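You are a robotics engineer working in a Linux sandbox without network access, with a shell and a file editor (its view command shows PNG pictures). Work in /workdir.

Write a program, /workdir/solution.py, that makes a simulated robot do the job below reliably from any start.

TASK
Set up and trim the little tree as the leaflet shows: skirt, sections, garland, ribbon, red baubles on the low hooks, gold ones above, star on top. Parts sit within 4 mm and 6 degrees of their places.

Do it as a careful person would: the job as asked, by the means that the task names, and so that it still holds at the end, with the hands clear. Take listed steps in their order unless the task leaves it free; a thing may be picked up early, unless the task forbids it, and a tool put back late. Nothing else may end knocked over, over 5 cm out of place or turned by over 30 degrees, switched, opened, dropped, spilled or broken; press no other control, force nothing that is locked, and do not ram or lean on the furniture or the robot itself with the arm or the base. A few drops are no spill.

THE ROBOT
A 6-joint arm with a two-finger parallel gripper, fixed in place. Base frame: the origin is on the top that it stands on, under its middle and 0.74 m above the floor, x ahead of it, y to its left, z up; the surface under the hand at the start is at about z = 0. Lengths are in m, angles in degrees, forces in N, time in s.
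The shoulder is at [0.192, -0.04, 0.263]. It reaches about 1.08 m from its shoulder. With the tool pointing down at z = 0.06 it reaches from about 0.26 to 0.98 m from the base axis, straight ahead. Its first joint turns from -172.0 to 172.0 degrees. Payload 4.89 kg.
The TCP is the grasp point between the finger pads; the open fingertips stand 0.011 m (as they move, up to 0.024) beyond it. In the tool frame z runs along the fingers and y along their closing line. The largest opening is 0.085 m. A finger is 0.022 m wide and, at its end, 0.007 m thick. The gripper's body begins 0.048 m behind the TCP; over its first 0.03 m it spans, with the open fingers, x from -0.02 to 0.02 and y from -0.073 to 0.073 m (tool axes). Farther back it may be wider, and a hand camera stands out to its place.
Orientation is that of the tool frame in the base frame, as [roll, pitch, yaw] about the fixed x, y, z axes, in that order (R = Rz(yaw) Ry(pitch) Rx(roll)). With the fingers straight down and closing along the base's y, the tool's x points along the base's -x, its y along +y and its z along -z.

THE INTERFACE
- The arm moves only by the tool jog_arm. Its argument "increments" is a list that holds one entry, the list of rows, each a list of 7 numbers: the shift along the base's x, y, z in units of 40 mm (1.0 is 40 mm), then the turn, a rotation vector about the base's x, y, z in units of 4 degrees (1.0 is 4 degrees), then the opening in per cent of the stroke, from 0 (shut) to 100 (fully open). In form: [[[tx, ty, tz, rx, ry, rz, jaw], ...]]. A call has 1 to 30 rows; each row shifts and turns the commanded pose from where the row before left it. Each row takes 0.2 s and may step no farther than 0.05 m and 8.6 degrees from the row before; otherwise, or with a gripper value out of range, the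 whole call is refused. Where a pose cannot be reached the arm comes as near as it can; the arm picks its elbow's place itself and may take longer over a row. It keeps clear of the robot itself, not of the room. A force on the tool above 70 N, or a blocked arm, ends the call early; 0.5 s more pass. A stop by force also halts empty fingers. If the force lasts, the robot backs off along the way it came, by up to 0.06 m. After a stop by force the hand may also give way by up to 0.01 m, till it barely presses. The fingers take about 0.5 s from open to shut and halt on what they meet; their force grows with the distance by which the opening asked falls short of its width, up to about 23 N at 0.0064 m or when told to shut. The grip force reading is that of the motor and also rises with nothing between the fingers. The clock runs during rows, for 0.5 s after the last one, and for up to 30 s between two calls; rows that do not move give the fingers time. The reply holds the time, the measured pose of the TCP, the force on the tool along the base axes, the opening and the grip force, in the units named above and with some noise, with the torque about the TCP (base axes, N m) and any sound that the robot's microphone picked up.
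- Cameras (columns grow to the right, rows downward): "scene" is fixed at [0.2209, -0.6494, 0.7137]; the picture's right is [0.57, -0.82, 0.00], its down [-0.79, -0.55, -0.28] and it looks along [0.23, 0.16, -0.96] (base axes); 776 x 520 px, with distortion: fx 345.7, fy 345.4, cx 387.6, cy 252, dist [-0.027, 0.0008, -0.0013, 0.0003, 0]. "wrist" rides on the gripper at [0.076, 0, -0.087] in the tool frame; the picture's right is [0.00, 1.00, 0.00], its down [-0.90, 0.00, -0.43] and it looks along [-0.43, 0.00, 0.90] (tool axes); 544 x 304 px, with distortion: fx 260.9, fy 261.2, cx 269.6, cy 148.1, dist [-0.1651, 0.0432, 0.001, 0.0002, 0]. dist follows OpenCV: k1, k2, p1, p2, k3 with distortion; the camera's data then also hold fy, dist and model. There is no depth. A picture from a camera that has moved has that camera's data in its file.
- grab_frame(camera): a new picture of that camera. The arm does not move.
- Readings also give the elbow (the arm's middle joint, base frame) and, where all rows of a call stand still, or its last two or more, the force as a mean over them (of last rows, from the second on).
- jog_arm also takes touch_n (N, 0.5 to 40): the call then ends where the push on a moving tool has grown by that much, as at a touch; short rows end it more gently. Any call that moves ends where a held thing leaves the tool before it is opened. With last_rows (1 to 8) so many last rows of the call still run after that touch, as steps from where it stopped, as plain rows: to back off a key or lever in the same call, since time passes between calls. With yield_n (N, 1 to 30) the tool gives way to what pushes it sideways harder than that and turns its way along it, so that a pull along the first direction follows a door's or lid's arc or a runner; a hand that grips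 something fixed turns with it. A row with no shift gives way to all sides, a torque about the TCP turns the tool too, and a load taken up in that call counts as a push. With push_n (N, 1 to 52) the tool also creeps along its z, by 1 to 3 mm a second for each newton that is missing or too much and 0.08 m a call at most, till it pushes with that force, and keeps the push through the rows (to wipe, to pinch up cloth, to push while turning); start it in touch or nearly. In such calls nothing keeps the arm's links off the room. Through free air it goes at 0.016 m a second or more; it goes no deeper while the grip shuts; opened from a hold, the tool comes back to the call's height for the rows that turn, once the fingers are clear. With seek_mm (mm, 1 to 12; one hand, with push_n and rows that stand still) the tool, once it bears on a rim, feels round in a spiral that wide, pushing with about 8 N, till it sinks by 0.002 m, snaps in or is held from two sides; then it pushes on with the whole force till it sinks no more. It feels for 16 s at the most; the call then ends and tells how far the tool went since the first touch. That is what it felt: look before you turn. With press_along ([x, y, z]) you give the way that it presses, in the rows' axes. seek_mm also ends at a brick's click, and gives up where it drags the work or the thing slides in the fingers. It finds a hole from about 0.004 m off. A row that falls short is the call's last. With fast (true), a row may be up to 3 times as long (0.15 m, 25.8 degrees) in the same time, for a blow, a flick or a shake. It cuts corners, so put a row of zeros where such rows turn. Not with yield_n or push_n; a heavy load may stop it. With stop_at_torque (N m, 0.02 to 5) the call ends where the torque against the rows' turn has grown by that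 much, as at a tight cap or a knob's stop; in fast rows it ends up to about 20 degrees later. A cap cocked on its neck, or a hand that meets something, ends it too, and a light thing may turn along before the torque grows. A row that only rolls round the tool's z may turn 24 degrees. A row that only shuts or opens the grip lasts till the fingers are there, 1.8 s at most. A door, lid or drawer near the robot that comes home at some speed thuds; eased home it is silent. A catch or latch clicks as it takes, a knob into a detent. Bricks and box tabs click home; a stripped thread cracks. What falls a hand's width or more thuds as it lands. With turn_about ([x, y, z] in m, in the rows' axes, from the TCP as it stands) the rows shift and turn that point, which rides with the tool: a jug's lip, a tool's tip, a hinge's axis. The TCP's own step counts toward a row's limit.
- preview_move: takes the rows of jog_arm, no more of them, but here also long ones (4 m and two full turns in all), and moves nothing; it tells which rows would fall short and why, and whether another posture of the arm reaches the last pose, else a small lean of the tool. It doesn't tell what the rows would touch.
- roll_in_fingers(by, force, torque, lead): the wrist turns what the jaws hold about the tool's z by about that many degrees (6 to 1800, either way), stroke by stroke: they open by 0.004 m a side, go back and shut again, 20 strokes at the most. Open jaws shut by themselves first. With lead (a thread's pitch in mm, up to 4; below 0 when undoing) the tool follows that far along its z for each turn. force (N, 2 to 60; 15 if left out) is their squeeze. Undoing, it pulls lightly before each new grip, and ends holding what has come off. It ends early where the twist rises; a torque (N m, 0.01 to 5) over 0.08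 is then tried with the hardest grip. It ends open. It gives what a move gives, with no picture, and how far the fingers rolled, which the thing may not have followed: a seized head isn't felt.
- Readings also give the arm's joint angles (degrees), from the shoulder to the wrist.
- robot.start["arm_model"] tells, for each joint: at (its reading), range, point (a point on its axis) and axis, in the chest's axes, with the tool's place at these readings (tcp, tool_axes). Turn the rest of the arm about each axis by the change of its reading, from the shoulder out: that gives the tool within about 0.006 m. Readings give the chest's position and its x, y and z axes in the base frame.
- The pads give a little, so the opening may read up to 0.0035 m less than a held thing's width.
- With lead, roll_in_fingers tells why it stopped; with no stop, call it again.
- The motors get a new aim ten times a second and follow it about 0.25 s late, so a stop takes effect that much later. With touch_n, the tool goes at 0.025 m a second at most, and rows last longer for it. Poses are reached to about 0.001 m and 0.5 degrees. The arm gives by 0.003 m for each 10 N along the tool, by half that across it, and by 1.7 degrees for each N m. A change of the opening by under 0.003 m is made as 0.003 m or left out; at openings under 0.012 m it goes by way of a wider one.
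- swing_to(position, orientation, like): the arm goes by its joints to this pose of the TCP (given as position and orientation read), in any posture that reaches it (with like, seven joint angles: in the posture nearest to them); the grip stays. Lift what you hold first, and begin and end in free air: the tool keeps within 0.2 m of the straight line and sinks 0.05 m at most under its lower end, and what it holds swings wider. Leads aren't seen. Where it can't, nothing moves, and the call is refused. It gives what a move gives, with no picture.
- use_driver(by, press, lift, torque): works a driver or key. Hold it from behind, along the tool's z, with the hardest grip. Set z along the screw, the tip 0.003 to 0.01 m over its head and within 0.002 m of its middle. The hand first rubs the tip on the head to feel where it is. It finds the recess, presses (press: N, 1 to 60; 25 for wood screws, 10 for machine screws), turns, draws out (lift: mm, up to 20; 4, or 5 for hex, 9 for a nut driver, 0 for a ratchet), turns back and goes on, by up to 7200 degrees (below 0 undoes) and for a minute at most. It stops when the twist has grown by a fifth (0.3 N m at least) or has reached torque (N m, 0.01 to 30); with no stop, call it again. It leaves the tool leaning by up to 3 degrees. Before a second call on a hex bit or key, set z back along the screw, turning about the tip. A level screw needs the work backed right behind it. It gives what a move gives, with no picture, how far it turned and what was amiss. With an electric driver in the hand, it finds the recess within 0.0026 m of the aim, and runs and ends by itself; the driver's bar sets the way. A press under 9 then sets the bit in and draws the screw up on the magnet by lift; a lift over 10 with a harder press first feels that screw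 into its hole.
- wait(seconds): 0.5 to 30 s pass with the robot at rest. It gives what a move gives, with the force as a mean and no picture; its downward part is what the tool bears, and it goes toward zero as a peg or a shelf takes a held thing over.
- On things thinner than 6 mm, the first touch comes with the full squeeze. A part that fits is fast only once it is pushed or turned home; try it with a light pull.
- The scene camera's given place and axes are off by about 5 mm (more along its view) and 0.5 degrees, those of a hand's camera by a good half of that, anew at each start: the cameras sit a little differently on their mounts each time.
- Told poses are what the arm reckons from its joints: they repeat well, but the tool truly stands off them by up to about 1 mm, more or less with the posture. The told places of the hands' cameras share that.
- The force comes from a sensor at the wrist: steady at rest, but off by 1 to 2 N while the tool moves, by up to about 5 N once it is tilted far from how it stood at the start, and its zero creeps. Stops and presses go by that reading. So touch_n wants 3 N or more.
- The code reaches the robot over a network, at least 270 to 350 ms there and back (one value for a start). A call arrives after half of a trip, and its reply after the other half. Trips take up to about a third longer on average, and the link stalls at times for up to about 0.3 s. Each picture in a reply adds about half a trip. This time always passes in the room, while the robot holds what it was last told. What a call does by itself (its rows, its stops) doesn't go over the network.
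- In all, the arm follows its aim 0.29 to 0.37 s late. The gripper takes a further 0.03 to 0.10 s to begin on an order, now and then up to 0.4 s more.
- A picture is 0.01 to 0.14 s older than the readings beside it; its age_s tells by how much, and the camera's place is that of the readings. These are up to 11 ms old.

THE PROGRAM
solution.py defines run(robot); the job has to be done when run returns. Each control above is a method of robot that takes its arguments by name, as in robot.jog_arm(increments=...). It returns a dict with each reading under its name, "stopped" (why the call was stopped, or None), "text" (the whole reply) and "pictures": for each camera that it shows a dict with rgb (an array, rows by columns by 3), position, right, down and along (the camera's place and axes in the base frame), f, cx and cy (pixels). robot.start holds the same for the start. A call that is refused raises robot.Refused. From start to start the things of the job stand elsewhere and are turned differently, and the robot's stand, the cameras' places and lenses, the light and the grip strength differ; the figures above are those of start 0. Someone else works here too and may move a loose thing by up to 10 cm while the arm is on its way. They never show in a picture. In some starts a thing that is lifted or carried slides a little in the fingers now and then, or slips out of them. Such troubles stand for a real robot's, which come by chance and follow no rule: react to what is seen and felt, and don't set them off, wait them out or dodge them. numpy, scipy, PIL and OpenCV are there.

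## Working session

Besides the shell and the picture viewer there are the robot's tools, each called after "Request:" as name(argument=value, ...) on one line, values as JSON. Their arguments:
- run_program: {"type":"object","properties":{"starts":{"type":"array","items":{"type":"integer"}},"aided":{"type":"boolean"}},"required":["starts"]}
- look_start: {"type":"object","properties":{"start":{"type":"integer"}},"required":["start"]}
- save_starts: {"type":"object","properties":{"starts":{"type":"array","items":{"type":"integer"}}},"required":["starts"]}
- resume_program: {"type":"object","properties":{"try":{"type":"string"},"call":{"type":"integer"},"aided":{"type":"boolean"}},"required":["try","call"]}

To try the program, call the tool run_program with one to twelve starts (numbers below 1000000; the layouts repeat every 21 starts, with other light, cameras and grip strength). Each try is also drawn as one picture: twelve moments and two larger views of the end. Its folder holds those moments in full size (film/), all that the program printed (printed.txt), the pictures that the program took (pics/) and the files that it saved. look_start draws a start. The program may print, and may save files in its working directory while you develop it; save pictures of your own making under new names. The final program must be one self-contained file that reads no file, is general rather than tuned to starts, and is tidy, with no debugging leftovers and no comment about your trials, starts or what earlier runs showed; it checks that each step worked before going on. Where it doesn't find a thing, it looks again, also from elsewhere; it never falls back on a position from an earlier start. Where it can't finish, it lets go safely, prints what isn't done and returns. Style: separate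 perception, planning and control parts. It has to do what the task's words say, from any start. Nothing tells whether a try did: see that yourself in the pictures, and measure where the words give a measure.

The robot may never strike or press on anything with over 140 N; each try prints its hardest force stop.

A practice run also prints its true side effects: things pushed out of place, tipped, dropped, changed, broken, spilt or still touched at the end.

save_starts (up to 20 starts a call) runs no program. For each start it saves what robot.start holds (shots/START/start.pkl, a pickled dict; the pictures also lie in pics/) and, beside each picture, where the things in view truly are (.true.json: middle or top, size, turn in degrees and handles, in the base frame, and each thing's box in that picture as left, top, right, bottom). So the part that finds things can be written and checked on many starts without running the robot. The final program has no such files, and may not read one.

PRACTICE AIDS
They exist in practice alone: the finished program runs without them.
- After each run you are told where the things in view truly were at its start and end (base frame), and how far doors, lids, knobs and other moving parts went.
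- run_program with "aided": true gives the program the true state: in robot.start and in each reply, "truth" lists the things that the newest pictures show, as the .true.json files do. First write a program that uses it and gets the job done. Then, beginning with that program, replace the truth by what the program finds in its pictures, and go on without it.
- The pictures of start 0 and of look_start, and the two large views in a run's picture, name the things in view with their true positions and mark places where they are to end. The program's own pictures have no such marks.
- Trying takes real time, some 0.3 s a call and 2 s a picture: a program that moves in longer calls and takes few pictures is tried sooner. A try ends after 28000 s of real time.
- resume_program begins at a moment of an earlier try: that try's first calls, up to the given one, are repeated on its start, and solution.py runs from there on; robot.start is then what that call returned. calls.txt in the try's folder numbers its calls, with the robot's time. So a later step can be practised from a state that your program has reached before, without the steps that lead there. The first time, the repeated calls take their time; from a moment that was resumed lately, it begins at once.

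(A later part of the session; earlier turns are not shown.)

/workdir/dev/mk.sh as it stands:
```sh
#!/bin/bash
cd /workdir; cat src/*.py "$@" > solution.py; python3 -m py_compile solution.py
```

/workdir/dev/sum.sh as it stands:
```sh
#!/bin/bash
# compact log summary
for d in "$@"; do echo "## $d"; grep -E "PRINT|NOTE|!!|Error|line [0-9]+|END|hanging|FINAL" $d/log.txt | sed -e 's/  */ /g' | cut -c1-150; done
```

```bash
cd /workdir && cat src/55_job.py; cat dev/x.py
```

```text
class Job(Worker):
    """The steps of the leaflet."""
    ORDER = ("stand", "skirt", "large", "garland", "middle", "ribbon", "small", "red", "gold", "star")
    RING_SLACK = 0.002         # a ring that lies further off the trunk's axis is pushed to the middle
    HOOK_SLACK = 2.5           # a middle section that is turned further from the large one is turned back

    @property
    def tree(self):
        """The foot of the tree, turned like the large section."""
        return upright(self.scene.parts["stand"].frame.p * [1, 1, 0], self.scene.parts["large"].frame.yaw)

    def next_kind(self):
        return next((kind for kind in self.ORDER if not all(part.fitted for part in self.scene.of_kind(kind))), None)

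    def build(self):
        """Works through the steps, taking each up again after a trouble."""
        tries, troubled = Counter(), False
        while kind := self.next_kind():
            tries[kind] += 1
            if tries[kind] > 4 + 3 * len(self.scene.of_kind(kind)):
                raise Failure("the same step keeps failing")
            try:
                if troubled:
                    self.free_hand()
                    self.check_tree()
                self.fit(kind)
                troubled = False
            except Failure as trouble:
                print(f"Trouble: {trouble}.")
                troubled = True

    def fit(self, kind):
        part = self.scene.of_kind(kind)[0]
        if kind == "stand":
            self.survey()
        elif kind in BAUBLES:
            self.hang(kind)
        elif kind in RINGS:
            self.lay_ring(part)
        elif kind == "star":
            self.check_baubles()
            self.align_hooks()
            self.stack(part)
        else:
            self.stack(part)

    def free_hand(self):
        self.withdraw()
        if self.carried:
            self.put_back()

    def stand_back(self):
        """Leaves the hand empty and well clear of the tree."""
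        with suppress(Failure):
            self.free_hand()
        if self.scene.parts["stand"].fitted:
            with suppress(Failure):
                self.look_at(self.tree(0.2 * UP), 0.45, 90, 20)

    # --- Checks ---

    def check_tree(self):
        """Takes note if the tree has been moved."""
        if self.scene.parts["stand"].fitted and self.scene.spot_tree(self.look_at(self.tree(0.1 * UP), 0.4), 0.003):
            self.scene.spot_tree(self.look_at(self.tree(0.05 * UP), 0.25), 0.0)

    def check_place(self, part, view=None):
        """Makes sure that a part is in its place on the tree, in a view at hand or else from several sides."""
        part.fitted = (view is not None and self.scene.confirm(part, view)) or any(
            self.scene.confirm(part, self.look_at(*stance)) for stance in checking_views(part, self.tree.p))
        if not part.fitted:
            part.astray, part.hook = True, None
            raise Failure(f"the {part.name} is not in its place")

    def check_baubles(self):
        for part in sorted(self.scene.of_kind(*BAUBLES), key=lambda part: bearing(part.frame.p - self.tree.p)):
            self.check_place(part)

    def measure_hooks(self, section, view):
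        """Measures how a section on the tree is turned, and with it the places of its baubles."""
        self.check_place(section, view)
        for part in self.scene.of_kind(*BAUBLES):
            if part.fitted and TIER[part.kind] == section.kind:
                part.frame = hung_frame(section, part.hook)

    # --- Steps ---

    def bring_to_tree(self, part):
        scene, tree = self.scene, self.tree
        self.locate(part)
        if part.kind == "large":
            tree = min((upright(tree.p, yaw) for yaw in np.arange(0, 90, 10.0)),
                       key=lambda tree: trimming_cost(tree, scene.of_kind(*TRINKETS), scene.tray, scene.leaflet))
        if part.frame.on_table:
            scene.places.append(part.frame.p)
        return self.fetch(part, grips_for(part.kind), stacking_entries(part.kind, tree))

    def stack(self, part):
        """Slides a part on to the peg of the one below. Where it meets the peg's top, it is tried a little aside."""
        entry, hover = self.bring_to_tree(part), part.shape.sleeve + 0.004
        self.go([self.hand_for(entry[0])], 0.005, 5)
        for shift in [np.zeros(3), *(0.004 * heading(np.arange(0, 360, 60)))]:
            seated = self.hand_for(entry[-1]).shifted(shift)
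            self.go([seated.raised(hover)], 0.005, 5)
            short = self.feel(seated.raised(-0.007), 12) - 0.007
            if -0.0055 < short < 0.013:
                break
            self.go([Frame(self.arm.pose.p + (hover - short) * UP, seated.R)], 0.005, 5)
            if short < 0:
                raise Failure(f"there is nothing under the {part.name}")
        else:
            raise Failure(f"the {part.name} does not slide home")
        self.let_go(self.grip.sink + short * (short > 0.003))
        part.frame = upright(self.tree(part.shape.seat * UP), part.frame.yaw)
        self.check_place(part)

    def lay_ring(self, part):
        """Lays a ring round the trunk, and pushes it to the middle if it has settled aside."""
        entry = self.bring_to_tree(part)
        seated = self.hand_for(entry[-1])
        self.go([self.hand_for(entry[0]), seated.raised(0.01)], 0.01, 5)
        self.feel(seated, 4)
        self.let_go()
        part.frame = upright(self.tree(part.shape.seat * UP), part.frame.yaw)
        radius, height = RING_RIM[part.kind]
        off = self.ring_offset(part)
        for _ in range(3):
            if np.linalg.norm(off) > self.RING_SLACK:
                self.push(self.tree.p + radius * unit(off) + (part.shape.seat + height) * UP, -unit(off), np.linalg.norm(off))
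                off = self.ring_offset(part)
        if np.linalg.norm(off) > 0.0035:
            raise Failure(f"the {part.name} does not stay in the middle")
        part.fitted = True

    def ring_offset(self, part):
        """How far a ring lies off the tree's axis, as seen from opposite sides."""
        for yaws in ((0, 180), (90, -90)):
            views = [self.look_at(part.frame.p, 0.16 + part.shape.radius, yaw, 0, True) for yaw in yaws]
            if self.scene.confirm(part, *views):
                return (part.middle - self.tree.p) * [1, 1, 0]
        part.astray = True
        raise Failure(f"the {part.name} is not in its place")

    def hang(self, kind):
        """Hangs one more bauble of a kind. One that cannot be taken the right way is first set down elsewhere."""
        scene, section = self.scene, self.scene.parts[TIER[kind]]
        loose = [part for part in scene.of_kind(kind) if not part.fitted]
        for part in loose:
            if part.astray:
                self.locate(part)
        free = [k for k in range(4) if k not in [part.hook for part in scene.of_kind(kind)]]
        _, part, hook = plan_hanging(loose, section, free, self.obstacles(*loose))[0]
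        notch, outward = hook_notch(section, hook)
        self.measure_hooks(section, self.look_at(notch, 0.22, bearing(outward), 5))
        self.locate(part)
        entries = hanging_entries(section, hook)
        choice = self.choose_grip(part, hanging_grips(part, entries, self.obstacles(part)), entries)
        if choice is None:
            return self.shift(part, entries)
        self.take(part, choice)
        entry = self.bring(eased_entries(entries, self.held, self.grip, self.obstacles()))
        self.go([self.hand_for(frame) for frame in entry], 0.004)
        self.let_go()
        part.frame, part.hook = hung_frame(section, hook), hook
        self.check_place(part, self.look())

    def shift(self, part, entries):
        """Sets a bauble down where it can be taken for one of these entries."""
        scene = self.scene
        pockets = [scene.tray(pocket) for pocket in free_pockets([other for other in scene.in_pockets if other is not part])]
        rests = handier_entries(part, resting_entries(pockets, scene.places), entries, self.obstacles(part))
        if not rests:
            raise Failure(f"there is no way to hang the {part.name}")
        rest = self.fetch(part, spare_grips(part), rests)
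        self.go([self.hand_for(rest[0])], 0.005, 5)
        self.feel(self.hand_for(rest[-1].raised(-0.004)), 4)
        self.let_go()

    def align_hooks(self):
        """Turns the middle section by one of its hooks till these stand over those of the large one."""
        large, middle = self.scene.parts["large"], self.scene.parts["middle"]
        for pushes in range(4):
            view = self.look_at(middle.frame.p, 0.36)
            for section in (large, middle):
                self.measure_hooks(section, view)
            off = wrap(middle.frame.yaw - large.frame.yaw, 90)
            if abs(off) < self.HOOK_SLACK or pushes == 3:
                return
            yaw = large.frame.yaw + 90 * round((45 - large.frame.yaw) / 90)
            radius, direction = middle.shape.hook + 0.012, heading(yaw - 90 * np.sign(off))
            self.push(middle.frame.p + radius * heading(yaw) + 0.005 * UP - 0.0013 * direction, direction, radius * np.radians(abs(off)))


def run(robot):
    job = Job(robot)
    try:
        job.build()
    except Failure as trouble:
        print(f"Giving up: {trouble}.")
    job.stand_back()
    undone = [part.name for part in job.scene.parts.values() if not part.fitted]
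    print("Not in place: " + ", ".join(undone) + "." if undone else "The tree is set up and trimmed.")

# ---- dev instrumentation ----
import pickle, sys, time, traceback
_log=open('log.txt','w')
def log(*a): _log.write(' '.join(map(str,a))+'\n'); _log.flush()
_print=print
def print(*a): log('PRINT',*a); _print(*a)
np.set_printoptions(precision=4,suppress=True,linewidth=220)
ZC={'large':0.0465,'middle':0.0435,'small':0.0495,'garland':0.005,'red':0.028,'gold':0.028,'skirt':0.022,'ribbon':0.009,'star':0.039,'stand':0.047}
class D: n=0; job=None; truth=[]; seen={}; final={}
def _err(kind,frame):
    if kind=='fallen star': kind='star'
    if kind in ('ball','loop') and D.truth:
        c=frame(0.028*UP); t=min([t for t in D.truth if 'mini' in t['name']] or D.truth,key=lambda t:np.linalg.norm(t['centre']-c))
        return 'err %.0f %.0f %.0f tilt %.0f/%.0f'%(*(1000*(c-t['centre'])),frame.tilt,t['tilt'])
    if kind not in ZC or not D.truth: return ''
    c=frame(ZC[kind]*UP); T=sorted([t for t in D.truth if kind in t['name'].split()],key=lambda t:np.linalg.norm(t['centre']-c))
    if not T: return 'unseen'
    t=T[0]; return 'err %.0f %.0f %.0f y%.0f tilt %.0f/%.0f'%(*(1000*(c-t['centre'])),wrap(frame.yaw-t['yaw'],KINDS[kind].period or 1e-9),frame.tilt,t['tilt'])
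def _picture(self):
    r=self.robot.grab_frame(camera='wrist'); d=dict(r['pictures']['wrist']); l=self.reading; j=D.job
    st=[f.name for f in traceback.extract_stack() if f.name not in ('_picture','look','look_at','look_from','look_round','<listcomp>','<genexpr>','<lambda>','wrapped')][-2:]
    D.truth=r.get('truth') or []
    d.update(truth=D.truth,tcp=l['position'],ori=l['orientation'],gap=l['finger_gap'],held=(j.held.p,j.held.R) if j.carried else None,carried=j.carried and j.carried.name,
        mount=(j.camera.mount.p,j.camera.mount.R),white=j.camera.white,tray=j.scene.tray and (j.scene.tray.p,j.scene.tray.R),
        parts={n:(p.kind,p.frame and p.frame.p,p.frame and p.frame.R,p.fitted) for n,p in j.scene.parts.items()})
    D.n+=1; tag=f'p{D.n:03d}_{D.cur}_'+'_'.join(st); pickle.dump(d,open(tag+'.pkl','wb')); log('  #',tag,'t',l['t'],'hand',np.round(self.pose.p,3),np.round(hand_angles(self.pose)))
    for t in D.truth:
        if 'bauble' in t['name']: continue
        o=D.seen.get(t['name']); c=np.array([*t['centre'],t['yaw']]); D.seen[t['name']]=c
        if o is not None and (np.linalg.norm((o-c)[:3])>0.0025 or abs(wrap((o-c)[3]))>2.5) and D.cur not in t['name']: log('   !! MOVED',tag,t['name'],np.round((c-o)*[1e3,1e3,1e3,1]),t.get('tilt'))
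    for t in D.truth:
        if 'bauble' in t['name'] and t['centre'][2]>0.045 and D.cur in ('star','final'): D.final[(t['name'],round(t['centre'][0],2),round(t['centre'][1],2))]=t['tilt']
    return r['pictures']['wrist']
Arm.picture=_picture; D.cur='survey'
def _wrap(owner,name,after=None,before=None):
    f=owner[name] if isinstance(owner,dict) else getattr(owner,name)
    def wrapped(*a,**k):
        if before: before(*a,**k)
        r=f(*a,**k)
        if after: after(r,*a,**k)
        return r
    if isinstance(owner,dict): owner[name]=wrapped
    else: setattr(owner,name,wrapped)
G=globals()
def _conv(r,fix,kind):
    if fix is None: log('     fix',kind,'None'); return
    key=(id(fix),fix.hits)
    if D.__dict__.get('last')==key: return
    D.last=key; inhand=D.job.carried is not None and D.job.carried.kind==kind
    f=D.job.arm.pose@fix.frame if inhand else fix.frame
    ch=''
    if inhand: d=D.job.held.inverse()@fix.frame; ch='change %s %s'%(np.round(1000*d.p,1),np.round(Rotation.from_matrix(d.R).as_rotvec(degrees=True),1))
    log('     fix',kind,'OK' if r else '!!NO','%.2f/%.0f'%(fix.share,fix.sought),np.round(f.p,4),'yaw %.1f tilt %.1f'%(f.yaw,f.tilt),_err(kind,f),ch)
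_wrap(G,'convincing',_conv)
_wrap(G,'calibrate',lambda r,s:log('mount',D.job.camera.mount.p,Rotation.from_matrix(D.job.camera.mount.R).as_rotvec(degrees=True),'share %.2f'%r,_err('stand',s[0][0].frame)))
_wrap(G,'find_leaflet',lambda r,v:log('leaflet',r and (r.p,r.yaw)))
_wrap(G,'measure_hanging',lambda r,v,k,h:log('     hung %.2f'%r.share,np.round(1000*(h.inverse()@r.frame)([0,0,0.014])-[0,0,14],1),'lat %.1f'%np.degrees((h.inverse()@r.frame).R[0,2]),_err(k,r.frame)))
def _cur(name): D.cur=name.split()[0]; log('==',name,'t',D.job.arm.reading['t'],'cpu %.0f'%time.process_time())
_wrap(Job,'fit',before=lambda s,k:_cur(k)); _wrap(Job,'stand_back',before=lambda s:_cur('final')); _wrap(Job,'shift',before=lambda s,p,e:log('NOTE shift',p.name))
_wrap(Job,'ring_offset',lambda r,s,p:log('   ring off',np.round(1000*r,1)))
_wrap(Worker,'push',before=lambda s,p,d,l:log('NOTE push',D.cur,'%.1f'%(1000*l)))
_wrap(Worker,'check_hold',before=lambda s:s.carried and s.arm.gap<0.002 and log('NOTE slip at',s.arm.pose.p,'from',s.origin.p))
_wrap(Worker,'choose_grip',lambda r,s,p,*a:log('   grip',p.name,'None') if r is None else log('   grip',p.name,np.round(hand_angles(r[0].hand)),'world',np.round(hand_angles(p.frame@r[0].hand))))
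def _jog(r,s,poses,**o):
    l=s.reading
    if not r or o: log('     jog',o,'t',l['t'],l['position'],'left',np.round(1000*(poses[-1].p-s.pose.p),1),'F',l['wrist_force'],'gap',l['finger_gap'],str(l['stopped'])[:70])
_wrap(Arm,'jog',_jog)
_wrap(Arm,'can_follow',lambda r,s,p,*a: r or log('     !! preview refused',np.round(p[-1].p,3)))
_wrap(Job,'__init__',lambda r,s,robot:setattr(D,'job',s))
_run=run
def run(robot):
    try: _run(robot)
    except Exception: log(traceback.format_exc()); raise
    finally: log('FINAL bauble tilts',list(D.final.values())); log('END t',D.job.arm.reading['t'],'cpu %.0f'%time.process_time())
```

```bash
cd /workdir && dev/mk.sh dev/x.py && cp -r src /tmp/src_024b && ls runs | tail -5
```

```text
023_start36
024_start19
024_start22
024_start27
024_start28
```

Request:
run_program(starts=[19,27,9,14,7,26], aided=true)

```text
start 19: the program ran to its end; ended at 1089 s after 515 calls; force stops 0; side effects: none; picture: runs/025_start19/film.png
truly, at the start (base frame, m): little tree stand middle [0.312, -0.466, 0.047], turned 89.0 degrees; mini red bauble middle [0.218, -0.376, 0.034], turned 92.0 degrees; mini red bauble middle [0.216, -0.33, 0.034], turned 92.0 degrees; large tree section middle [0.353, -0.92, 0.047], turned 110.0 degrees; mini red bauble middle [0.215, -0.284, 0.034], turned 92.0 degrees; mini red bauble middle [0.213, -0.238, 0.034], turned 92.0 degrees; small tree section middle [0.468, -0.058, 0.05], turned 104.0 degrees; mini gold bauble middle [0.172, -0.377, 0.034], turned 92.0 degrees; mini gold bauble middle [0.17, -0.331, 0.034], turned 92.0 degrees; wired bead garland middle [0.213, -0.661, 0.005], turned 92.0 degrees; mini gold bauble middle [0.169, -0.285, 0.034], turned 92.0 degrees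; mini gold bauble middle [0.167, -0.239, 0.034], turned 92.0 degrees; middle tree section middle [0.436, -0.28, 0.044], turned 91.0 degrees; wired ribbon hoop middle [0.285, -0.048, 0.009], turned 109.0 degrees; star topper middle [0.189, -0.188, 0.049], turned 92.0 degrees; little tree skirt middle [0.39, -0.66, 0.022], turned 86.0 degrees
truly, at the end (base frame, m): little tree stand middle [0.312, -0.467, 0.047], turned 89.0 degrees; mini red bauble middle [0.272, -0.353, 0.051], turned 18.0 degrees; mini red bauble middle [0.425, -0.426, 0.051], turned 111.0 degrees; large tree section middle [0.312, -0.466, 0.117], turned 110.0 degrees; mini red bauble middle [0.353, -0.58, 0.051], turned 21.0 degrees; mini red bauble middle [0.198, -0.507, 0.051], turned -69.0 degrees; small tree section middle [0.312, -0.467, 0.262], turned 103.0 degrees; mini gold bauble middle [0.223, -0.501, 0.125], turned -61.0 degrees; mini gold bauble middle [0.278, -0.378, 0.125], turned -159.0 degrees; wired bead garland middle [0.312, -0.466, 0.109], turned 141.0 degrees; mini gold bauble middle [0.401, -0.432, 0.125], turned 111.0 degrees; mini gold bauble middle [0.346, -0.556, 0.125], turned 21.0 degrees; middle tree section middle [0.312, -0.467, 0.188], turned 111.0 degrees; wired ribbon hoop middle [0.313, -0.466, 0.184], turned 111.0 degrees; star topper middle [0.312, -0.467, 0.333], turned 103.0 degrees; little tree skirt middle [0.312, -0.468, 0.023], turned 91.0 degrees
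Trouble: there is no way to carry the red bauble 1.
The tree is set up and trimmed.

start 27: the program ran to its end; ended at 1083 s after 509 calls; force stops 0; side effects: none; picture: runs/025_start27/film.png
truly, at the start (base frame, m): little tree stand middle [0.376, -0.493, 0.047], turned 108.0 degrees; mini red bauble middle [0.193, -0.439, 0.034], turned 83.0 degrees; mini red bauble middle [0.199, -0.393, 0.034], turned 83.0 degrees; large tree section middle [0.278, -0.919, 0.047], turned 76.0 degrees; mini red bauble middle [0.205, -0.347, 0.034], turned 83.0 degrees; mini red bauble middle [0.211, -0.302, 0.034], turned 83.0 degrees; small tree section middle [0.461, -0.059, 0.05], turned 81.0 degrees; mini gold bauble middle [0.148, -0.433, 0.034], turned 83.0 degrees; mini gold bauble middle [0.154, -0.387, 0.034], turned 83.0 degrees; wired bead garland middle [0.207, -0.656, 0.005], turned 91.0 degrees; mini gold bauble middle [0.16, -0.341, 0.034], turned 83.0 degrees; mini gold bauble middle [0.165, -0.296, 0.034], turned 83.0 degrees; middle tree section middle [0.412, -0.275, 0.044], turned 95.0 degrees; wired ribbon hoop middle [0.239, -0.039, 0.009], turned 93.0 degrees; star topper middle [0.195, -0.249, 0.049], turned 83.0 degrees; little tree skirt middle [0.417, -0.667, 0.022], turned 86.0 degrees
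truly, at the end (base frame, m): mini red bauble middle [0.374, -0.613, 0.052], turned -5.0 degrees; mini red bauble middle [0.376, -0.372, 0.051], turned 180.0 degrees; large tree section middle [0.376, -0.493, 0.117], turned 90.0 degrees; mini red bauble middle [0.497, -0.494, 0.051], turned 89.0 degrees; mini red bauble middle [0.255, -0.492, 0.051], turned -91.0 degrees; small tree section middle [0.376, -0.493, 0.262], turned 86.0 degrees; mini gold bauble middle [0.378, -0.589, 0.125], turned 1.0 degrees; mini gold bauble middle [0.375, -0.398, 0.125], turned -177.0 degrees; wired bead garland middle [0.373, -0.493, 0.11], turned -179.0 degrees; mini gold bauble middle [0.472, -0.492, 0.125], turned 91.0 degrees; mini gold bauble middle [0.281, -0.495, 0.125], turned 80.0 degrees; middle tree section middle [0.376, -0.494, 0.188], turned 91.0 degrees; wired ribbon hoop middle [0.376, -0.492, 0.184], turned 98.0 degrees; star topper middle [0.376, -0.493, 0.333], turned 1.0 degrees; little tree skirt middle [0.376, -0.492, 0.023], turned 83.0 degrees
Trouble: there is nothing under the middle section.
The tree is set up and trimmed.

start 9: the program ran to its end; ended at 1377 s after 682 calls; force stops 0; side effects: none; picture: runs/025_start9/film.png
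truly, at the start (base frame, m): little tree stand middle [0.292, -0.491, 0.047], turned 113.0 degrees; mini red bauble middle [0.21, -0.36, 0.034], turned 96.0 degrees; mini red bauble middle [0.206, -0.314, 0.034], turned 96.0 degrees; large tree section middle [0.297, -0.923, 0.047], turned 109.0 degrees; mini red bauble middle [0.201, -0.268, 0.034], turned 96.0 degrees; mini red bauble middle [0.196, -0.223, 0.034], turned 96.0 degrees; small tree section middle [0.449, -0.056, 0.05], turned 96.0 degrees; mini gold bauble middle [0.165, -0.365, 0.034], turned 96.0 degrees; mini gold bauble middle [0.16, -0.319, 0.034], turned 96.0 degrees; wired bead garland middle [0.222, -0.662, 0.005], turned 91.0 degrees; mini gold bauble middle [0.155, -0.273, 0.034], turned 96.0 degrees; mini gold bauble middle [0.15, -0.228, 0.034], turned 96.0 degrees; middle tree section middle [0.405, -0.272, 0.044], turned 86.0 degrees; wired ribbon hoop middle [0.187, -0.064, 0.009], turned 93.0 degrees; star topper middle [0.167, -0.175, 0.049], turned 96.0 degrees; little tree skirt middle [0.431, -0.671, 0.022], turned 89.0 degrees
truly, at the end (base frame, m): mini red bauble middle [0.406, -0.45, 0.051], turned 110.0 degrees; mini red bauble middle [0.334, -0.605, 0.051], turned 22.0 degrees; large tree section middle [0.292, -0.491, 0.117], turned 110.0 degrees; mini red bauble middle [0.179, -0.533, 0.051], turned -71.0 degrees; mini red bauble middle [0.251, -0.378, 0.051], turned -160.0 degrees; small tree section middle [0.292, -0.491, 0.262], turned 103.0 degrees; mini gold bauble middle [0.203, -0.524, 0.125], turned -69.0 degrees; mini gold bauble middle [0.382, -0.458, 0.125], turned 111.0 degrees; wired bead garland middle [0.293, -0.491, 0.109], turned 96.0 degrees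; mini gold bauble middle [0.259, -0.401, 0.125], turned -159.0 degrees; mini gold bauble middle [0.325, -0.58, 0.125], turned 19.0 degrees; middle tree section middle [0.292, -0.491, 0.188], turned 110.0 degrees; wired ribbon hoop middle [0.292, -0.492, 0.184], turned -167.0 degrees; star topper middle [0.165, -0.178, 0.049], turned 97.0 degrees; little tree skirt middle [0.293, -0.492, 0.023], turned 93.0 degrees
Trouble: there is no place to look from.
Trouble: there is no way to grip the star.
Trouble: there is no way to grip the star.
Trouble: there is no way to grip the star.
Trouble: there is no way to grip the star.
Trouble: there is no way to grip the star.
Trouble: there is no way to grip the star.
Trouble: there is no way to grip the star.
Giving up: the same step keeps failing.
Not in place: star.

start 14: the program ran to its end; ended at 687 s after 377 calls; force stops 0; side effects: none; picture: runs/025_start14/film.png
truly, at the start (base frame, m): little tree stand middle [0.287, -0.516, 0.047], turned 98.0 degrees; large tree section middle [0.341, -0.907, 0.047], turned 96.0 degrees; small tree section middle [0.46, -0.06, 0.05], turned 82.0 degrees; wired bead garland middle [0.223, -0.665, 0.005], turned 86.0 degrees; middle tree section middle [0.425, -0.285, 0.044], turned 90.0 degrees; wired ribbon hoop middle [0.253, -0.069, 0.009], turned 72.0 degrees; star topper middle [0.244, -0.211, 0.049], turned 88.0 degrees; little tree skirt middle [0.453, -0.66, 0.022], turned 91.0 degrees; bauble holder middle [0.241, -0.307, 0.014], turned 88.0 degrees
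truly, at the end (base frame, m): mini red bauble middle [0.261, -0.399, 0.034], turned 88.0 degrees; mini red bauble middle [0.262, -0.353, 0.034], turned 88.0 degrees; large tree section middle [0.286, -0.516, 0.117], turned 102.0 degrees; small tree section middle [0.46, -0.06, 0.05], turned 82.0 degrees; mini gold bauble middle [0.215, -0.398, 0.034], turned 88.0 degrees; mini gold bauble middle [0.216, -0.352, 0.034], turned 88.0 degrees; wired bead garland middle [0.287, -0.512, 0.11], turned -21.0 degrees; middle tree section middle [0.286, -0.516, 0.188], turned 93.0 degrees; wired ribbon hoop middle [0.43, -0.479, 0.046], turned 62.0 degrees; star topper middle [0.244, -0.211, 0.049], turned 88.0 degrees; little tree skirt middle [0.286, -0.516, 0.023], turned 98.0 degrees
Trouble: the ribbon slipped out of the fingers.
Trouble: the hand was held up on its way.
Trouble: the ribbon is not to be found.
Trouble: the ribbon is not to be found.
Trouble: the ribbon is not to be found.
Trouble: the ribbon is not to be found.
Trouble: the ribbon is not to be found.
Giving up: the same step keeps failing.
Not in place: small section, ribbon, red bauble 1, red bauble 2, red bauble 3, red bauble 4, gold bauble 1, gold bauble 2, gold bauble 3, gold bauble 4, star.

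start 7: the program ran to its end; ended at 1362 s after 653 calls; force stops 0; side effects: none; picture: runs/025_start7/film.png
truly, at the start (base frame, m): little tree stand middle [0.361, -0.493, 0.047], turned 69.0 degrees; mini red bauble middle [0.143, -0.383, 0.034], turned 74.0 degrees; mini red bauble middle [0.156, -0.339, 0.034], turned 74.0 degrees; large tree section middle [0.326, -0.925, 0.047], turned 82.0 degrees; mini red bauble middle [0.168, -0.295, 0.034], turned 74.0 degrees; mini red bauble middle [0.181, -0.251, 0.034], turned 74.0 degrees; small tree section middle [0.464, -0.044, 0.05], turned 97.0 degrees; mini gold bauble middle [0.099, -0.37, 0.034], turned 74.0 degrees; mini gold bauble middle [0.111, -0.326, 0.034], turned 74.0 degrees; wired bead garland middle [0.233, -0.674, 0.005], turned 79.0 degrees; mini gold bauble middle [0.124, -0.282, 0.034], turned 74.0 degrees; mini gold bauble middle [0.137, -0.238, 0.034], turned 74.0 degrees; middle tree section middle [0.429, -0.285, 0.044], turned 87.0 degrees; wired ribbon hoop middle [0.303, -0.014, 0.009], turned 86.0 degrees; star topper middle [0.173, -0.196, 0.049], turned 74.0 degrees; little tree skirt middle [0.444, -0.669, 0.022], turned 85.0 degrees
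truly, at the end (base frame, m): mini red bauble middle [0.242, -0.473, 0.051], turned -97.0 degrees; large tree section middle [0.361, -0.493, 0.117], turned 80.0 degrees; mini red bauble middle [0.48, -0.514, 0.051], turned 80.0 degrees; mini red bauble middle [0.381, -0.375, 0.051], turned 170.0 degrees; small tree section middle [0.361, -0.493, 0.262], turned 103.0 degrees; mini gold bauble middle [0.267, -0.477, 0.125], turned -98.0 degrees; mini gold bauble middle [0.377, -0.4, 0.125], turned 170.0 degrees; wired bead garland middle [0.361, -0.493, 0.11], turned 84.0 degrees; mini gold bauble middle [0.455, -0.51, 0.125], turned 80.0 degrees; middle tree section middle [0.361, -0.494, 0.188], turned 80.0 degrees; wired ribbon hoop middle [0.359, -0.492, 0.184], turned -13.0 degrees; star topper middle [0.361, -0.493, 0.333], turned -101.0 degrees; little tree skirt middle [0.36, -0.492, 0.023], turned 92.0 degrees
Trouble: there is nothing under the middle section.
Trouble: there is nothing under the middle section.
Trouble: there is nothing under the middle section.
Trouble: there is nothing under the middle section.
Trouble: there is nothing under the middle section.
Trouble: there is nothing under the middle section.
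The tree is set up and trimmed.

start 26: the program ran to its end; ended at 1257 s after 700 calls; force stops 0; side effects: none; picture: runs/025_start26/film.png
truly, at the start (base frame, m): little tree stand middle [0.333, -0.499, 0.047], turned 120.0 degrees; mini red bauble middle [0.265, -0.37, 0.034], turned 98.0 degrees; mini red bauble middle [0.259, -0.324, 0.034], turned 98.0 degrees; large tree section middle [0.305, -0.907, 0.047], turned 74.0 degrees; mini red bauble middle [0.252, -0.279, 0.034], turned 98.0 degrees; mini red bauble middle [0.246, -0.233, 0.034], turned 98.0 degrees; small tree section middle [0.448, -0.071, 0.05], turned 92.0 degrees; mini gold bauble middle [0.219, -0.376, 0.034], turned 98.0 degrees; mini gold bauble middle [0.213, -0.33, 0.034], turned 98.0 degrees; wired bead garland middle [0.21, -0.665, 0.005], turned 90.0 degrees; mini gold bauble middle [0.207, -0.285, 0.034], turned 98.0 degrees; mini gold bauble middle [0.201, -0.239, 0.034], turned 98.0 degrees; middle tree section middle [0.432, -0.281, 0.044], turned 87.0 degrees; wired ribbon hoop middle [0.22, -0.042, 0.009], turned 98.0 degrees; star topper middle [0.217, -0.187, 0.049], turned 98.0 degrees; little tree skirt middle [0.435, -0.675, 0.022], turned 90.0 degrees
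truly, at the end (base frame, m): mini red bauble middle [0.215, -0.477, 0.051], turned 78.0 degrees; large tree section middle [0.333, -0.499, 0.117], turned 80.0 degrees; mini red bauble middle [0.354, -0.381, 0.051], turned 170.0 degrees; mini red bauble middle [0.452, -0.52, 0.051], turned 80.0 degrees; small tree section middle [0.333, -0.499, 0.262], turned 88.0 degrees; mini gold bauble middle [0.239, -0.482, 0.125], turned 82.0 degrees; wired bead garland middle [0.333, -0.497, 0.109], turned 139.0 degrees; mini gold bauble middle [0.427, -0.516, 0.125], turned 81.0 degrees; mini gold bauble middle [0.349, -0.405, 0.125], turned 170.0 degrees; middle tree section middle [0.333, -0.499, 0.188], turned 80.0 degrees; wired ribbon hoop middle [0.333, -0.499, 0.184], turned 105.0 degrees; star topper middle [0.217, -0.186, 0.049], turned 112.0 degrees; little tree skirt middle [0.332, -0.499, 0.023], turned 88.0 degrees
Trouble: the middle section slipped out of the fingers.
Trouble: there is nothing under the star.
Trouble: the star is not where it was.
Trouble: there is no way to grip the star.
Trouble: there is no way to grip the star.
Trouble: there is no way to grip the star.
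Trouble: there is no way to grip the star.
Trouble: there is no way to grip the star.
Giving up: the same step keeps failing.
Not in place: star.
```

```bash
cd /workdir && dev/sum.sh runs/025_start19 runs/025_start27 runs/025_start7 | grep -v hanging
```

```text
## runs/025_start19
NOTE push ribbon 2.0
NOTE shift red bauble 1
PRINT Trouble: there is no way to carry the red bauble 1.
NOTE shift gold bauble 1
PRINT The tree is set up and trimmed.
FINAL bauble tilts [1, 0, 0, 2, 1, 0, 0, 0]
END t 1088.1 cpu 117
## runs/025_start27
 fix garland !!NO 0.32/60 [ 0.3741 -0.4955 0.1783] yaw 89.2 tilt 0.3 err 0 -1 -1 y-0 tilt 0/0 change [-0.4 0.5 -0.7] [-0.1 -0.3 -0.4]
PRINT Trouble: there is nothing under the middle section.
NOTE push ribbon 5.4
NOTE push ribbon 4.2
NOTE shift gold bauble 4
 fix gold !!NO 0.23/41 [ 0.1605 -0.4363 0.0374] yaw 83.1 tilt 1.1 err 1 -0 0 y0 tilt 1/1 change [-0.1 -1.7 0. ] [-2.5 -0.1 0.3]
 fix star !!NO 0.12/32 [ 0.1935 -0.2521 0.0406] yaw 82.2 tilt 0.6 err 0 -1 1 y-1 tilt 1/1 change [-0.4 0. 0.2] [-0.2 0.4 -0.1]
PRINT The tree is set up and trimmed.
FINAL bauble tilts [8, 1, 1, 0, 0, 1, 0, 1]
END t 1082.2 cpu 89
## runs/025_start7
PRINT Trouble: there is nothing under the middle section.
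PRINT Trouble: there is nothing under the middle section.
PRINT Trouble: there is nothing under the middle section.
PRINT Trouble: there is nothing under the middle section.
PRINT Trouble: there is nothing under the middle section.
PRINT Trouble: there is nothing under the middle section.
NOTE push ribbon 2.9
PRINT The tree is set up and trimmed.
FINAL bauble tilts [0, 0, 0, 0, 0, 0, 0, 2]
END t 1361.1 cpu 101
```

```bash
cd /workdir && grep -n -B14 -A3 "nothing under" runs/025_start27/log.txt | cut -c1-220; echo; grep -n -B8 -A1 "nothing under" runs/025_start7/log.txt | cut -c1-220 | head -70
```

```text
71-     fix garland OK 0.58/164 [ 0.3733 -0.4947  0.1036] yaw 89.6 tilt 1.6 err 0 -2 -1 y0 tilt 2/1 
72-   ring off [-1.9 -0.5  0. ]
73-== middle t 227.3 cpu 35
74-  # p026_middle_locate_sight t 231.1 hand [ 0.455 -0.276  0.187] [-180.  -20.   -0.]
75-     fix middle OK 0.71/48 [ 0.4116 -0.2756  0.    ] yaw 5.1 tilt 0.0 err -0 -1 -0 y0 tilt 0/0 
76-   grip middle section [15. -0.  0.] world [20. -0.  0.]
77-  # p027_middle_take_close_on t 239.5 hand [ 0.411 -0.276  0.121] [20. -0.  0.]
78-     fix middle OK 0.73/43 [ 0.411  -0.2756  0.    ] yaw 5.2 tilt 0.0 err -1 -1 -0 y0 tilt 0/0 
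79-     jog {'touch_n': 5} t 245.8 [0.4107, -0.2763, 0.0752] left [0.3 0.7 1.4] F [-0.1, 0.4, -1.2] gap 0.0433 None
80-  # p028_middle_take_gauge t 251.3 hand [ 0.411 -0.277  0.096] [20.  0.  0.]
81-     fix middle OK 0.65/28 [ 0.4116 -0.2766  0.0198] yaw 5.2 tilt 1.2 err -1 -1 -1 y0 tilt 1/0 change [ 0.8 -0.4  0.9] [ 0.1 -1.3  0.3]
82-  # p029_middle_bring_gauge t 256.8 hand [ 0.376 -0.494  0.257] [14.  1. -0.]
83-     fix middle OK 0.54/28 [ 0.3752 -0.4949  0.1817] yaw -0.3 tilt 0.4 err -2 -1 -1 y-0 tilt 0/1 change [-0.1  0.   0.1] [-0.1  0.5  0.1]
84-     jog {'touch_n': 12} t 267.2 [0.3761, -0.4946, 0.2196] left [-0.8  0.8 -6.3] F [-2.1, 1.6, 10.0] gap 0.0188 None
85:PRINT Trouble: there is nothing under the middle section.
86-     jog {'touch_n': 10} t 273.2 [0.3767, -0.4946, 0.2964] left [-0.1  0.3 -0.1] F [-0.6, 0.2, -1.5] gap 0.0188 None
87-     jog {'touch_n': 5} t 283.6 [0.4115, -0.2753, 0.0754] left [ -0.3  -0.2 -75.4] F [-0.5, 0.2, 1.1] gap 0.0188 stopped in row 23: the force on the tool changed by as much as was ask
88-  # p030_middle_build_check_tree t 292.2 hand [ 0.33  -0.506  0.393] [ 15. -20.   0.]

77-  # p027_middle_take_close_on t 236.8 hand [ 0.43  -0.284  0.121] [117.   0.  -0.]
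78-     fix middle OK 0.85/36 [ 0.4298 -0.2833 -0.    ] yaw 86.5 tilt 0.0 err 1 2 -1 y-0 tilt 0/0 
79-     jog {'touch_n': 5} t 243.0 [0.4296, -0.2832, 0.0775] left [ 0.2 -0.1 -0.9] F [0.6, -0.4, 0.5] gap 0.0432 None
80-  # p028_middle_take_gauge t 246.7 hand [ 0.429 -0.283  0.097] [117.  -1.  -0.]
81-     fix middle OK 0.82/35 [ 0.43   -0.282   0.0199] yaw 86.5 tilt 1.4 err -0 1 0 y-1 tilt 1/0 change [ 0.4 -0.7 -0.4] [-0.1 -0.8 -0.2]
82-  # p029_middle_bring_gauge t 252.1 hand [ 0.361 -0.491  0.259] [110.   1.   1.]
83-     fix middle OK 0.74/35 [ 0.361  -0.4917  0.1812] yaw 79.9 tilt 0.5 err 0 1 -0 y-0 tilt 0/2 change [ 0.2  0.1 -0.7] [ 0.3 -0.5  0.1]
84-     jog {'touch_n': 12} t 262.3 [0.3608, -0.4908, 0.2215] left [-0.6  0.3 -6.1] F [0.0, 0.4, 11.2] gap 0.0189 None
85:PRINT Trouble: there is nothing under the middle section.
86-     jog {'touch_n': 10} t 268.2 [0.3613, -0.4901, 0.2985] left [ 0.  -0.2 -0.2] F [0.3, -0.2, -0.9] gap 0.0189 None
--
96-  # p034_middle_take_close_on t 310.0 hand [ 0.43  -0.284  0.12 ] [116.  -0.   0.]
97-     fix middle OK 0.84/36 [ 0.4304 -0.2832 -0.0013] yaw 86.4 tilt 0.4 err 1 2 -2 y-1 tilt 0/0 
98-     jog {'touch_n': 5} t 316.2 [0.4312, -0.2848, 0.075] left [-0.6  1.1  0.3] F [0.3, -0.1, 0.3] gap 0.0428 None
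99-  # p035_middle_take_gauge t 320.4 hand [ 0.431 -0.285  0.095] [117.  -0.  -0.]
100-     fix middle OK 0.83/34 [ 0.4307 -0.2821  0.0191] yaw 86.4 tilt 1.6 err -0 1 -1 y0 tilt 2/0 change [1.8 0.3 0.5] [ 0.1 -1.2 -0.4]
101-  # p036_middle_bring_gauge t 325.9 hand [ 0.36  -0.492  0.258] [110.   1.   0.]
102-     fix middle OK 0.75/34 [ 0.3603 -0.4916  0.182 ] yaw 79.8 tilt 0.7 err -1 -0 -1 y-0 tilt 1/2 change [ 0.3  0.3 -0.3] [ 0.5 -0.6  0.1]
103-     jog {'touch_n': 12} t 335.9 [0.3609, -0.4924, 0.2192] left [-0.2  0.9 -5.1] F [-0.1, 0.5, 11.3] gap 0.0189 None
104:PRINT Trouble: there is nothing under the middle section.
105-     jog {'touch_n': 10} t 342.3 [0.3607, -0.4915, 0.3052] left [ 0.2 -0.4 -0.5] F [0.5, 0.0, -0.8] gap 0.0189 None
--
115-  # p041_middle_take_close_on t 383.2 hand [ 0.43  -0.284  0.12 ] [116.  -1.  -0.]
116-     fix middle OK 0.84/36 [ 0.4301 -0.2829 -0.001 ] yaw 86.7 tilt 0.5 err 0 1 -2 y-0 tilt 1/0 
117-     jog {'touch_n': 5} t 389.5 [0.4308, -0.283, 0.0763] left [-0.5 -0.5 -0.7] F [0.5, -0.1, 0.1] gap 0.0428 None
118-  # p042_middle_take_gauge t 393.6 hand [ 0.431 -0.283  0.096] [117.  -1.  -0.]
119-     fix middle OK 0.84/35 [ 0.431  -0.2818  0.0194] yaw 86.8 tilt 1.6 err 0 1 -0 y-0 tilt 2/0 change [ 0.6 -0.7  0.1] [-0.1 -1.   0.2]
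120-  # p043_middle_bring_gauge t 399.1 hand [ 0.36  -0.491  0.258] [110.   1.   1.]
121-     fix middle OK 0.75/34 [ 0.3607 -0.4919  0.181 ] yaw 80.3 tilt 0.7 err -0 1 -1 y0 tilt 1/2 change [ 0.5  0.1 -0.5] [ 0.4 -0.7  0.2]
122-     jog {'touch_n': 12} t 409.4 [0.3607, -0.4908, 0.2206] left [-0.6  0.4 -5.9] F [-0.2, 0.4, 11.2] gap 0.0189 None
123:PRINT Trouble: there is nothing under the middle section.
124-     jog {'touch_n': 10} t 416.6 [0.3614, -0.4901, 0.298] left [-0.2  0.   0. ] F [0.3, -0.2, -0.9] gap 0.0189 None
--
136-  # p049_middle_take_close_on t 462.7 hand [ 0.429 -0.284  0.119] [117.  -0.   0.]
137-     fix middle OK 0.84/36 [ 0.4305 -0.2829 -0.0013] yaw 86.6 tilt 0.5 err 1 1 -2 y-0 tilt 1/0 
138-     jog {'touch_n': 5} t 468.9 [0.4311, -0.2839, 0.0756] left [-0.4  0.3 -0.2] F [0.2, -0.3, 0.5] gap 0.0428 None
139-  # p050_middle_take_gauge t 472.6 hand [ 0.431 -0.284  0.096] [116.  -0.   0.]
140-     fix middle OK 0.82/34 [ 0.4312 -0.2816  0.0192] yaw 86.6 tilt 1.6 err 0 1 -0 y-0 tilt 2/0 change [ 1.9 -0.3 -0.2] [-0.2 -1.2  0.1]
141-  # p051_middle_bring_gauge t 478.1 hand [ 0.361 -0.493  0.258] [110.   1.   1.]
142-     fix middle OK 0.73/34 [ 0.361  -0.4926  0.1816] yaw 79.9 tilt 0.5 err 0 1 -1 y-0 tilt 0/1 change [-0.2  0.1  0. ] [ 0.3 -0.2  0.1]
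143-     jog {'touch_n': 12} t 488.1 [0.3609, -0.493, 0.2199] left [ 0.1  0.7 -5.4] F [0.1, 0.9, 11.2] gap 0.0189 None
144:PRINT Trouble: there is nothing under the middle section.
145-     jog {'touch_n': 10} t 494.1 [0.3608, -0.4929, 0.2959] left [ 0.1  0.  -0.3] F [0.5, 0.3, -0.7] gap 0.0189 None
--
155-  # p056_middle_take_close_on t 534.4 hand [ 0.43  -0.284  0.12 ] [117.  -1.  -0.]
156-     fix middle OK 0.84/36 [ 0.4308 -0.2834 -0.0008] yaw 87.0 tilt 0.7 err -0 1 -1 y0 tilt 1/0 
157-     jog {'touch_n': 5} t 540.7 [0.4314, -0.2837, 0.0757] left [-0.5 -0.6  0.1] F [0.6, -0.2, 0.2] gap 0.0428 None
158-  # p057_middle_take_gauge t 544.8 hand [ 0.432 -0.284  0.096] [117.  -1.  -0.]
159-     fix middle OK 0.83/35 [ 0.4318 -0.2821  0.0197] yaw 87.0 tilt 1.5 err -0 1 -1 y0 tilt 2/0 change [ 1.  -0.5  0.4] [-0.1 -1.  -0.3]
160-  # p058_middle_bring_gauge t 550.0 hand [ 0.361 -0.492  0.258] [110.   0.   1.]
161-     fix middle OK 0.72/35 [ 0.3611 -0.4916  0.1809] yaw 80.0 tilt 0.9 err 0 1 -1 y-0 tilt 1/1 change [ 0.3  0.1 -0.3] [ 0.3 -0.4  0.1]
162-     jog {'touch_n': 12} t 560.3 [0.3609, -0.4921, 0.2198] left [-0.1  0.2 -5.5] F [0.2, 1.0, 9.1] gap 0.0189 None
163:PRINT Trouble: there is nothing under the middle section.
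164-     jog {'touch_n': 10} t 567.5 [0.3606, -0.4917, 0.2969] left [ 0.2 -0.2  0.2] F [0.0, -0.5, -1.0] gap 0.0189 None
--
174-  # p063_middle_take_close_on t 609.0 hand [ 0.43  -0.285  0.121] [117.   0.   0.]
175-     fix middle OK 0.84/36 [ 0.4311 -0.2835 -0.    ] yaw 87.0 tilt 0.0 err 0 2 -1 y0 tilt 0/0 
176-     jog {'touch_n': 5} t 615.2 [0.431, -0.2834, 0.0755] left [ 0.1 -0.1  1.1] F [0.5, -0.3, 0.6] gap 0.0428 None
177-  # p064_middle_take_gauge t 620.9 hand [ 0.431 -0.283  0.095] [117.   0.   0.]
178-     fix middle OK 0.83/35 [ 0.4313 -0.2825  0.0193] yaw 87.0 tilt 1.2 err -1 1 -0 y-0 tilt 1/0 change [ 0.8 -0.7  0.7] [ 0.  -1.3  0. ]
179-  # p065_middle_bring_gauge t 626.4 hand [ 0.361 -0.492  0.258] [110.   1.   1.]
180-     fix middle OK 0.76/35 [ 0.3609 -0.493   0.1819] yaw 80.2 tilt 0.7 err 0 1 -1 y0 tilt 1/1 change [ 0.5  0.4 -0.5] [ 0.4 -0.5  0.2]
181-     jog {'touch_n': 12} t 636.6 [0.3606, -0.4915, 0.2195] left [-0.1  0.2 -5.4] F [-0.2, 0.7, 11.2] gap 0.0189 None
182:PRINT Trouble: there is nothing under the middle section.
183-     jog {'touch_n': 10} t 642.5 [0.3603, -0.4911, 0.296] left [-0.2 -0.4  0. ] F [0.1, -1.0, -0.6] gap 0.0189 None
```

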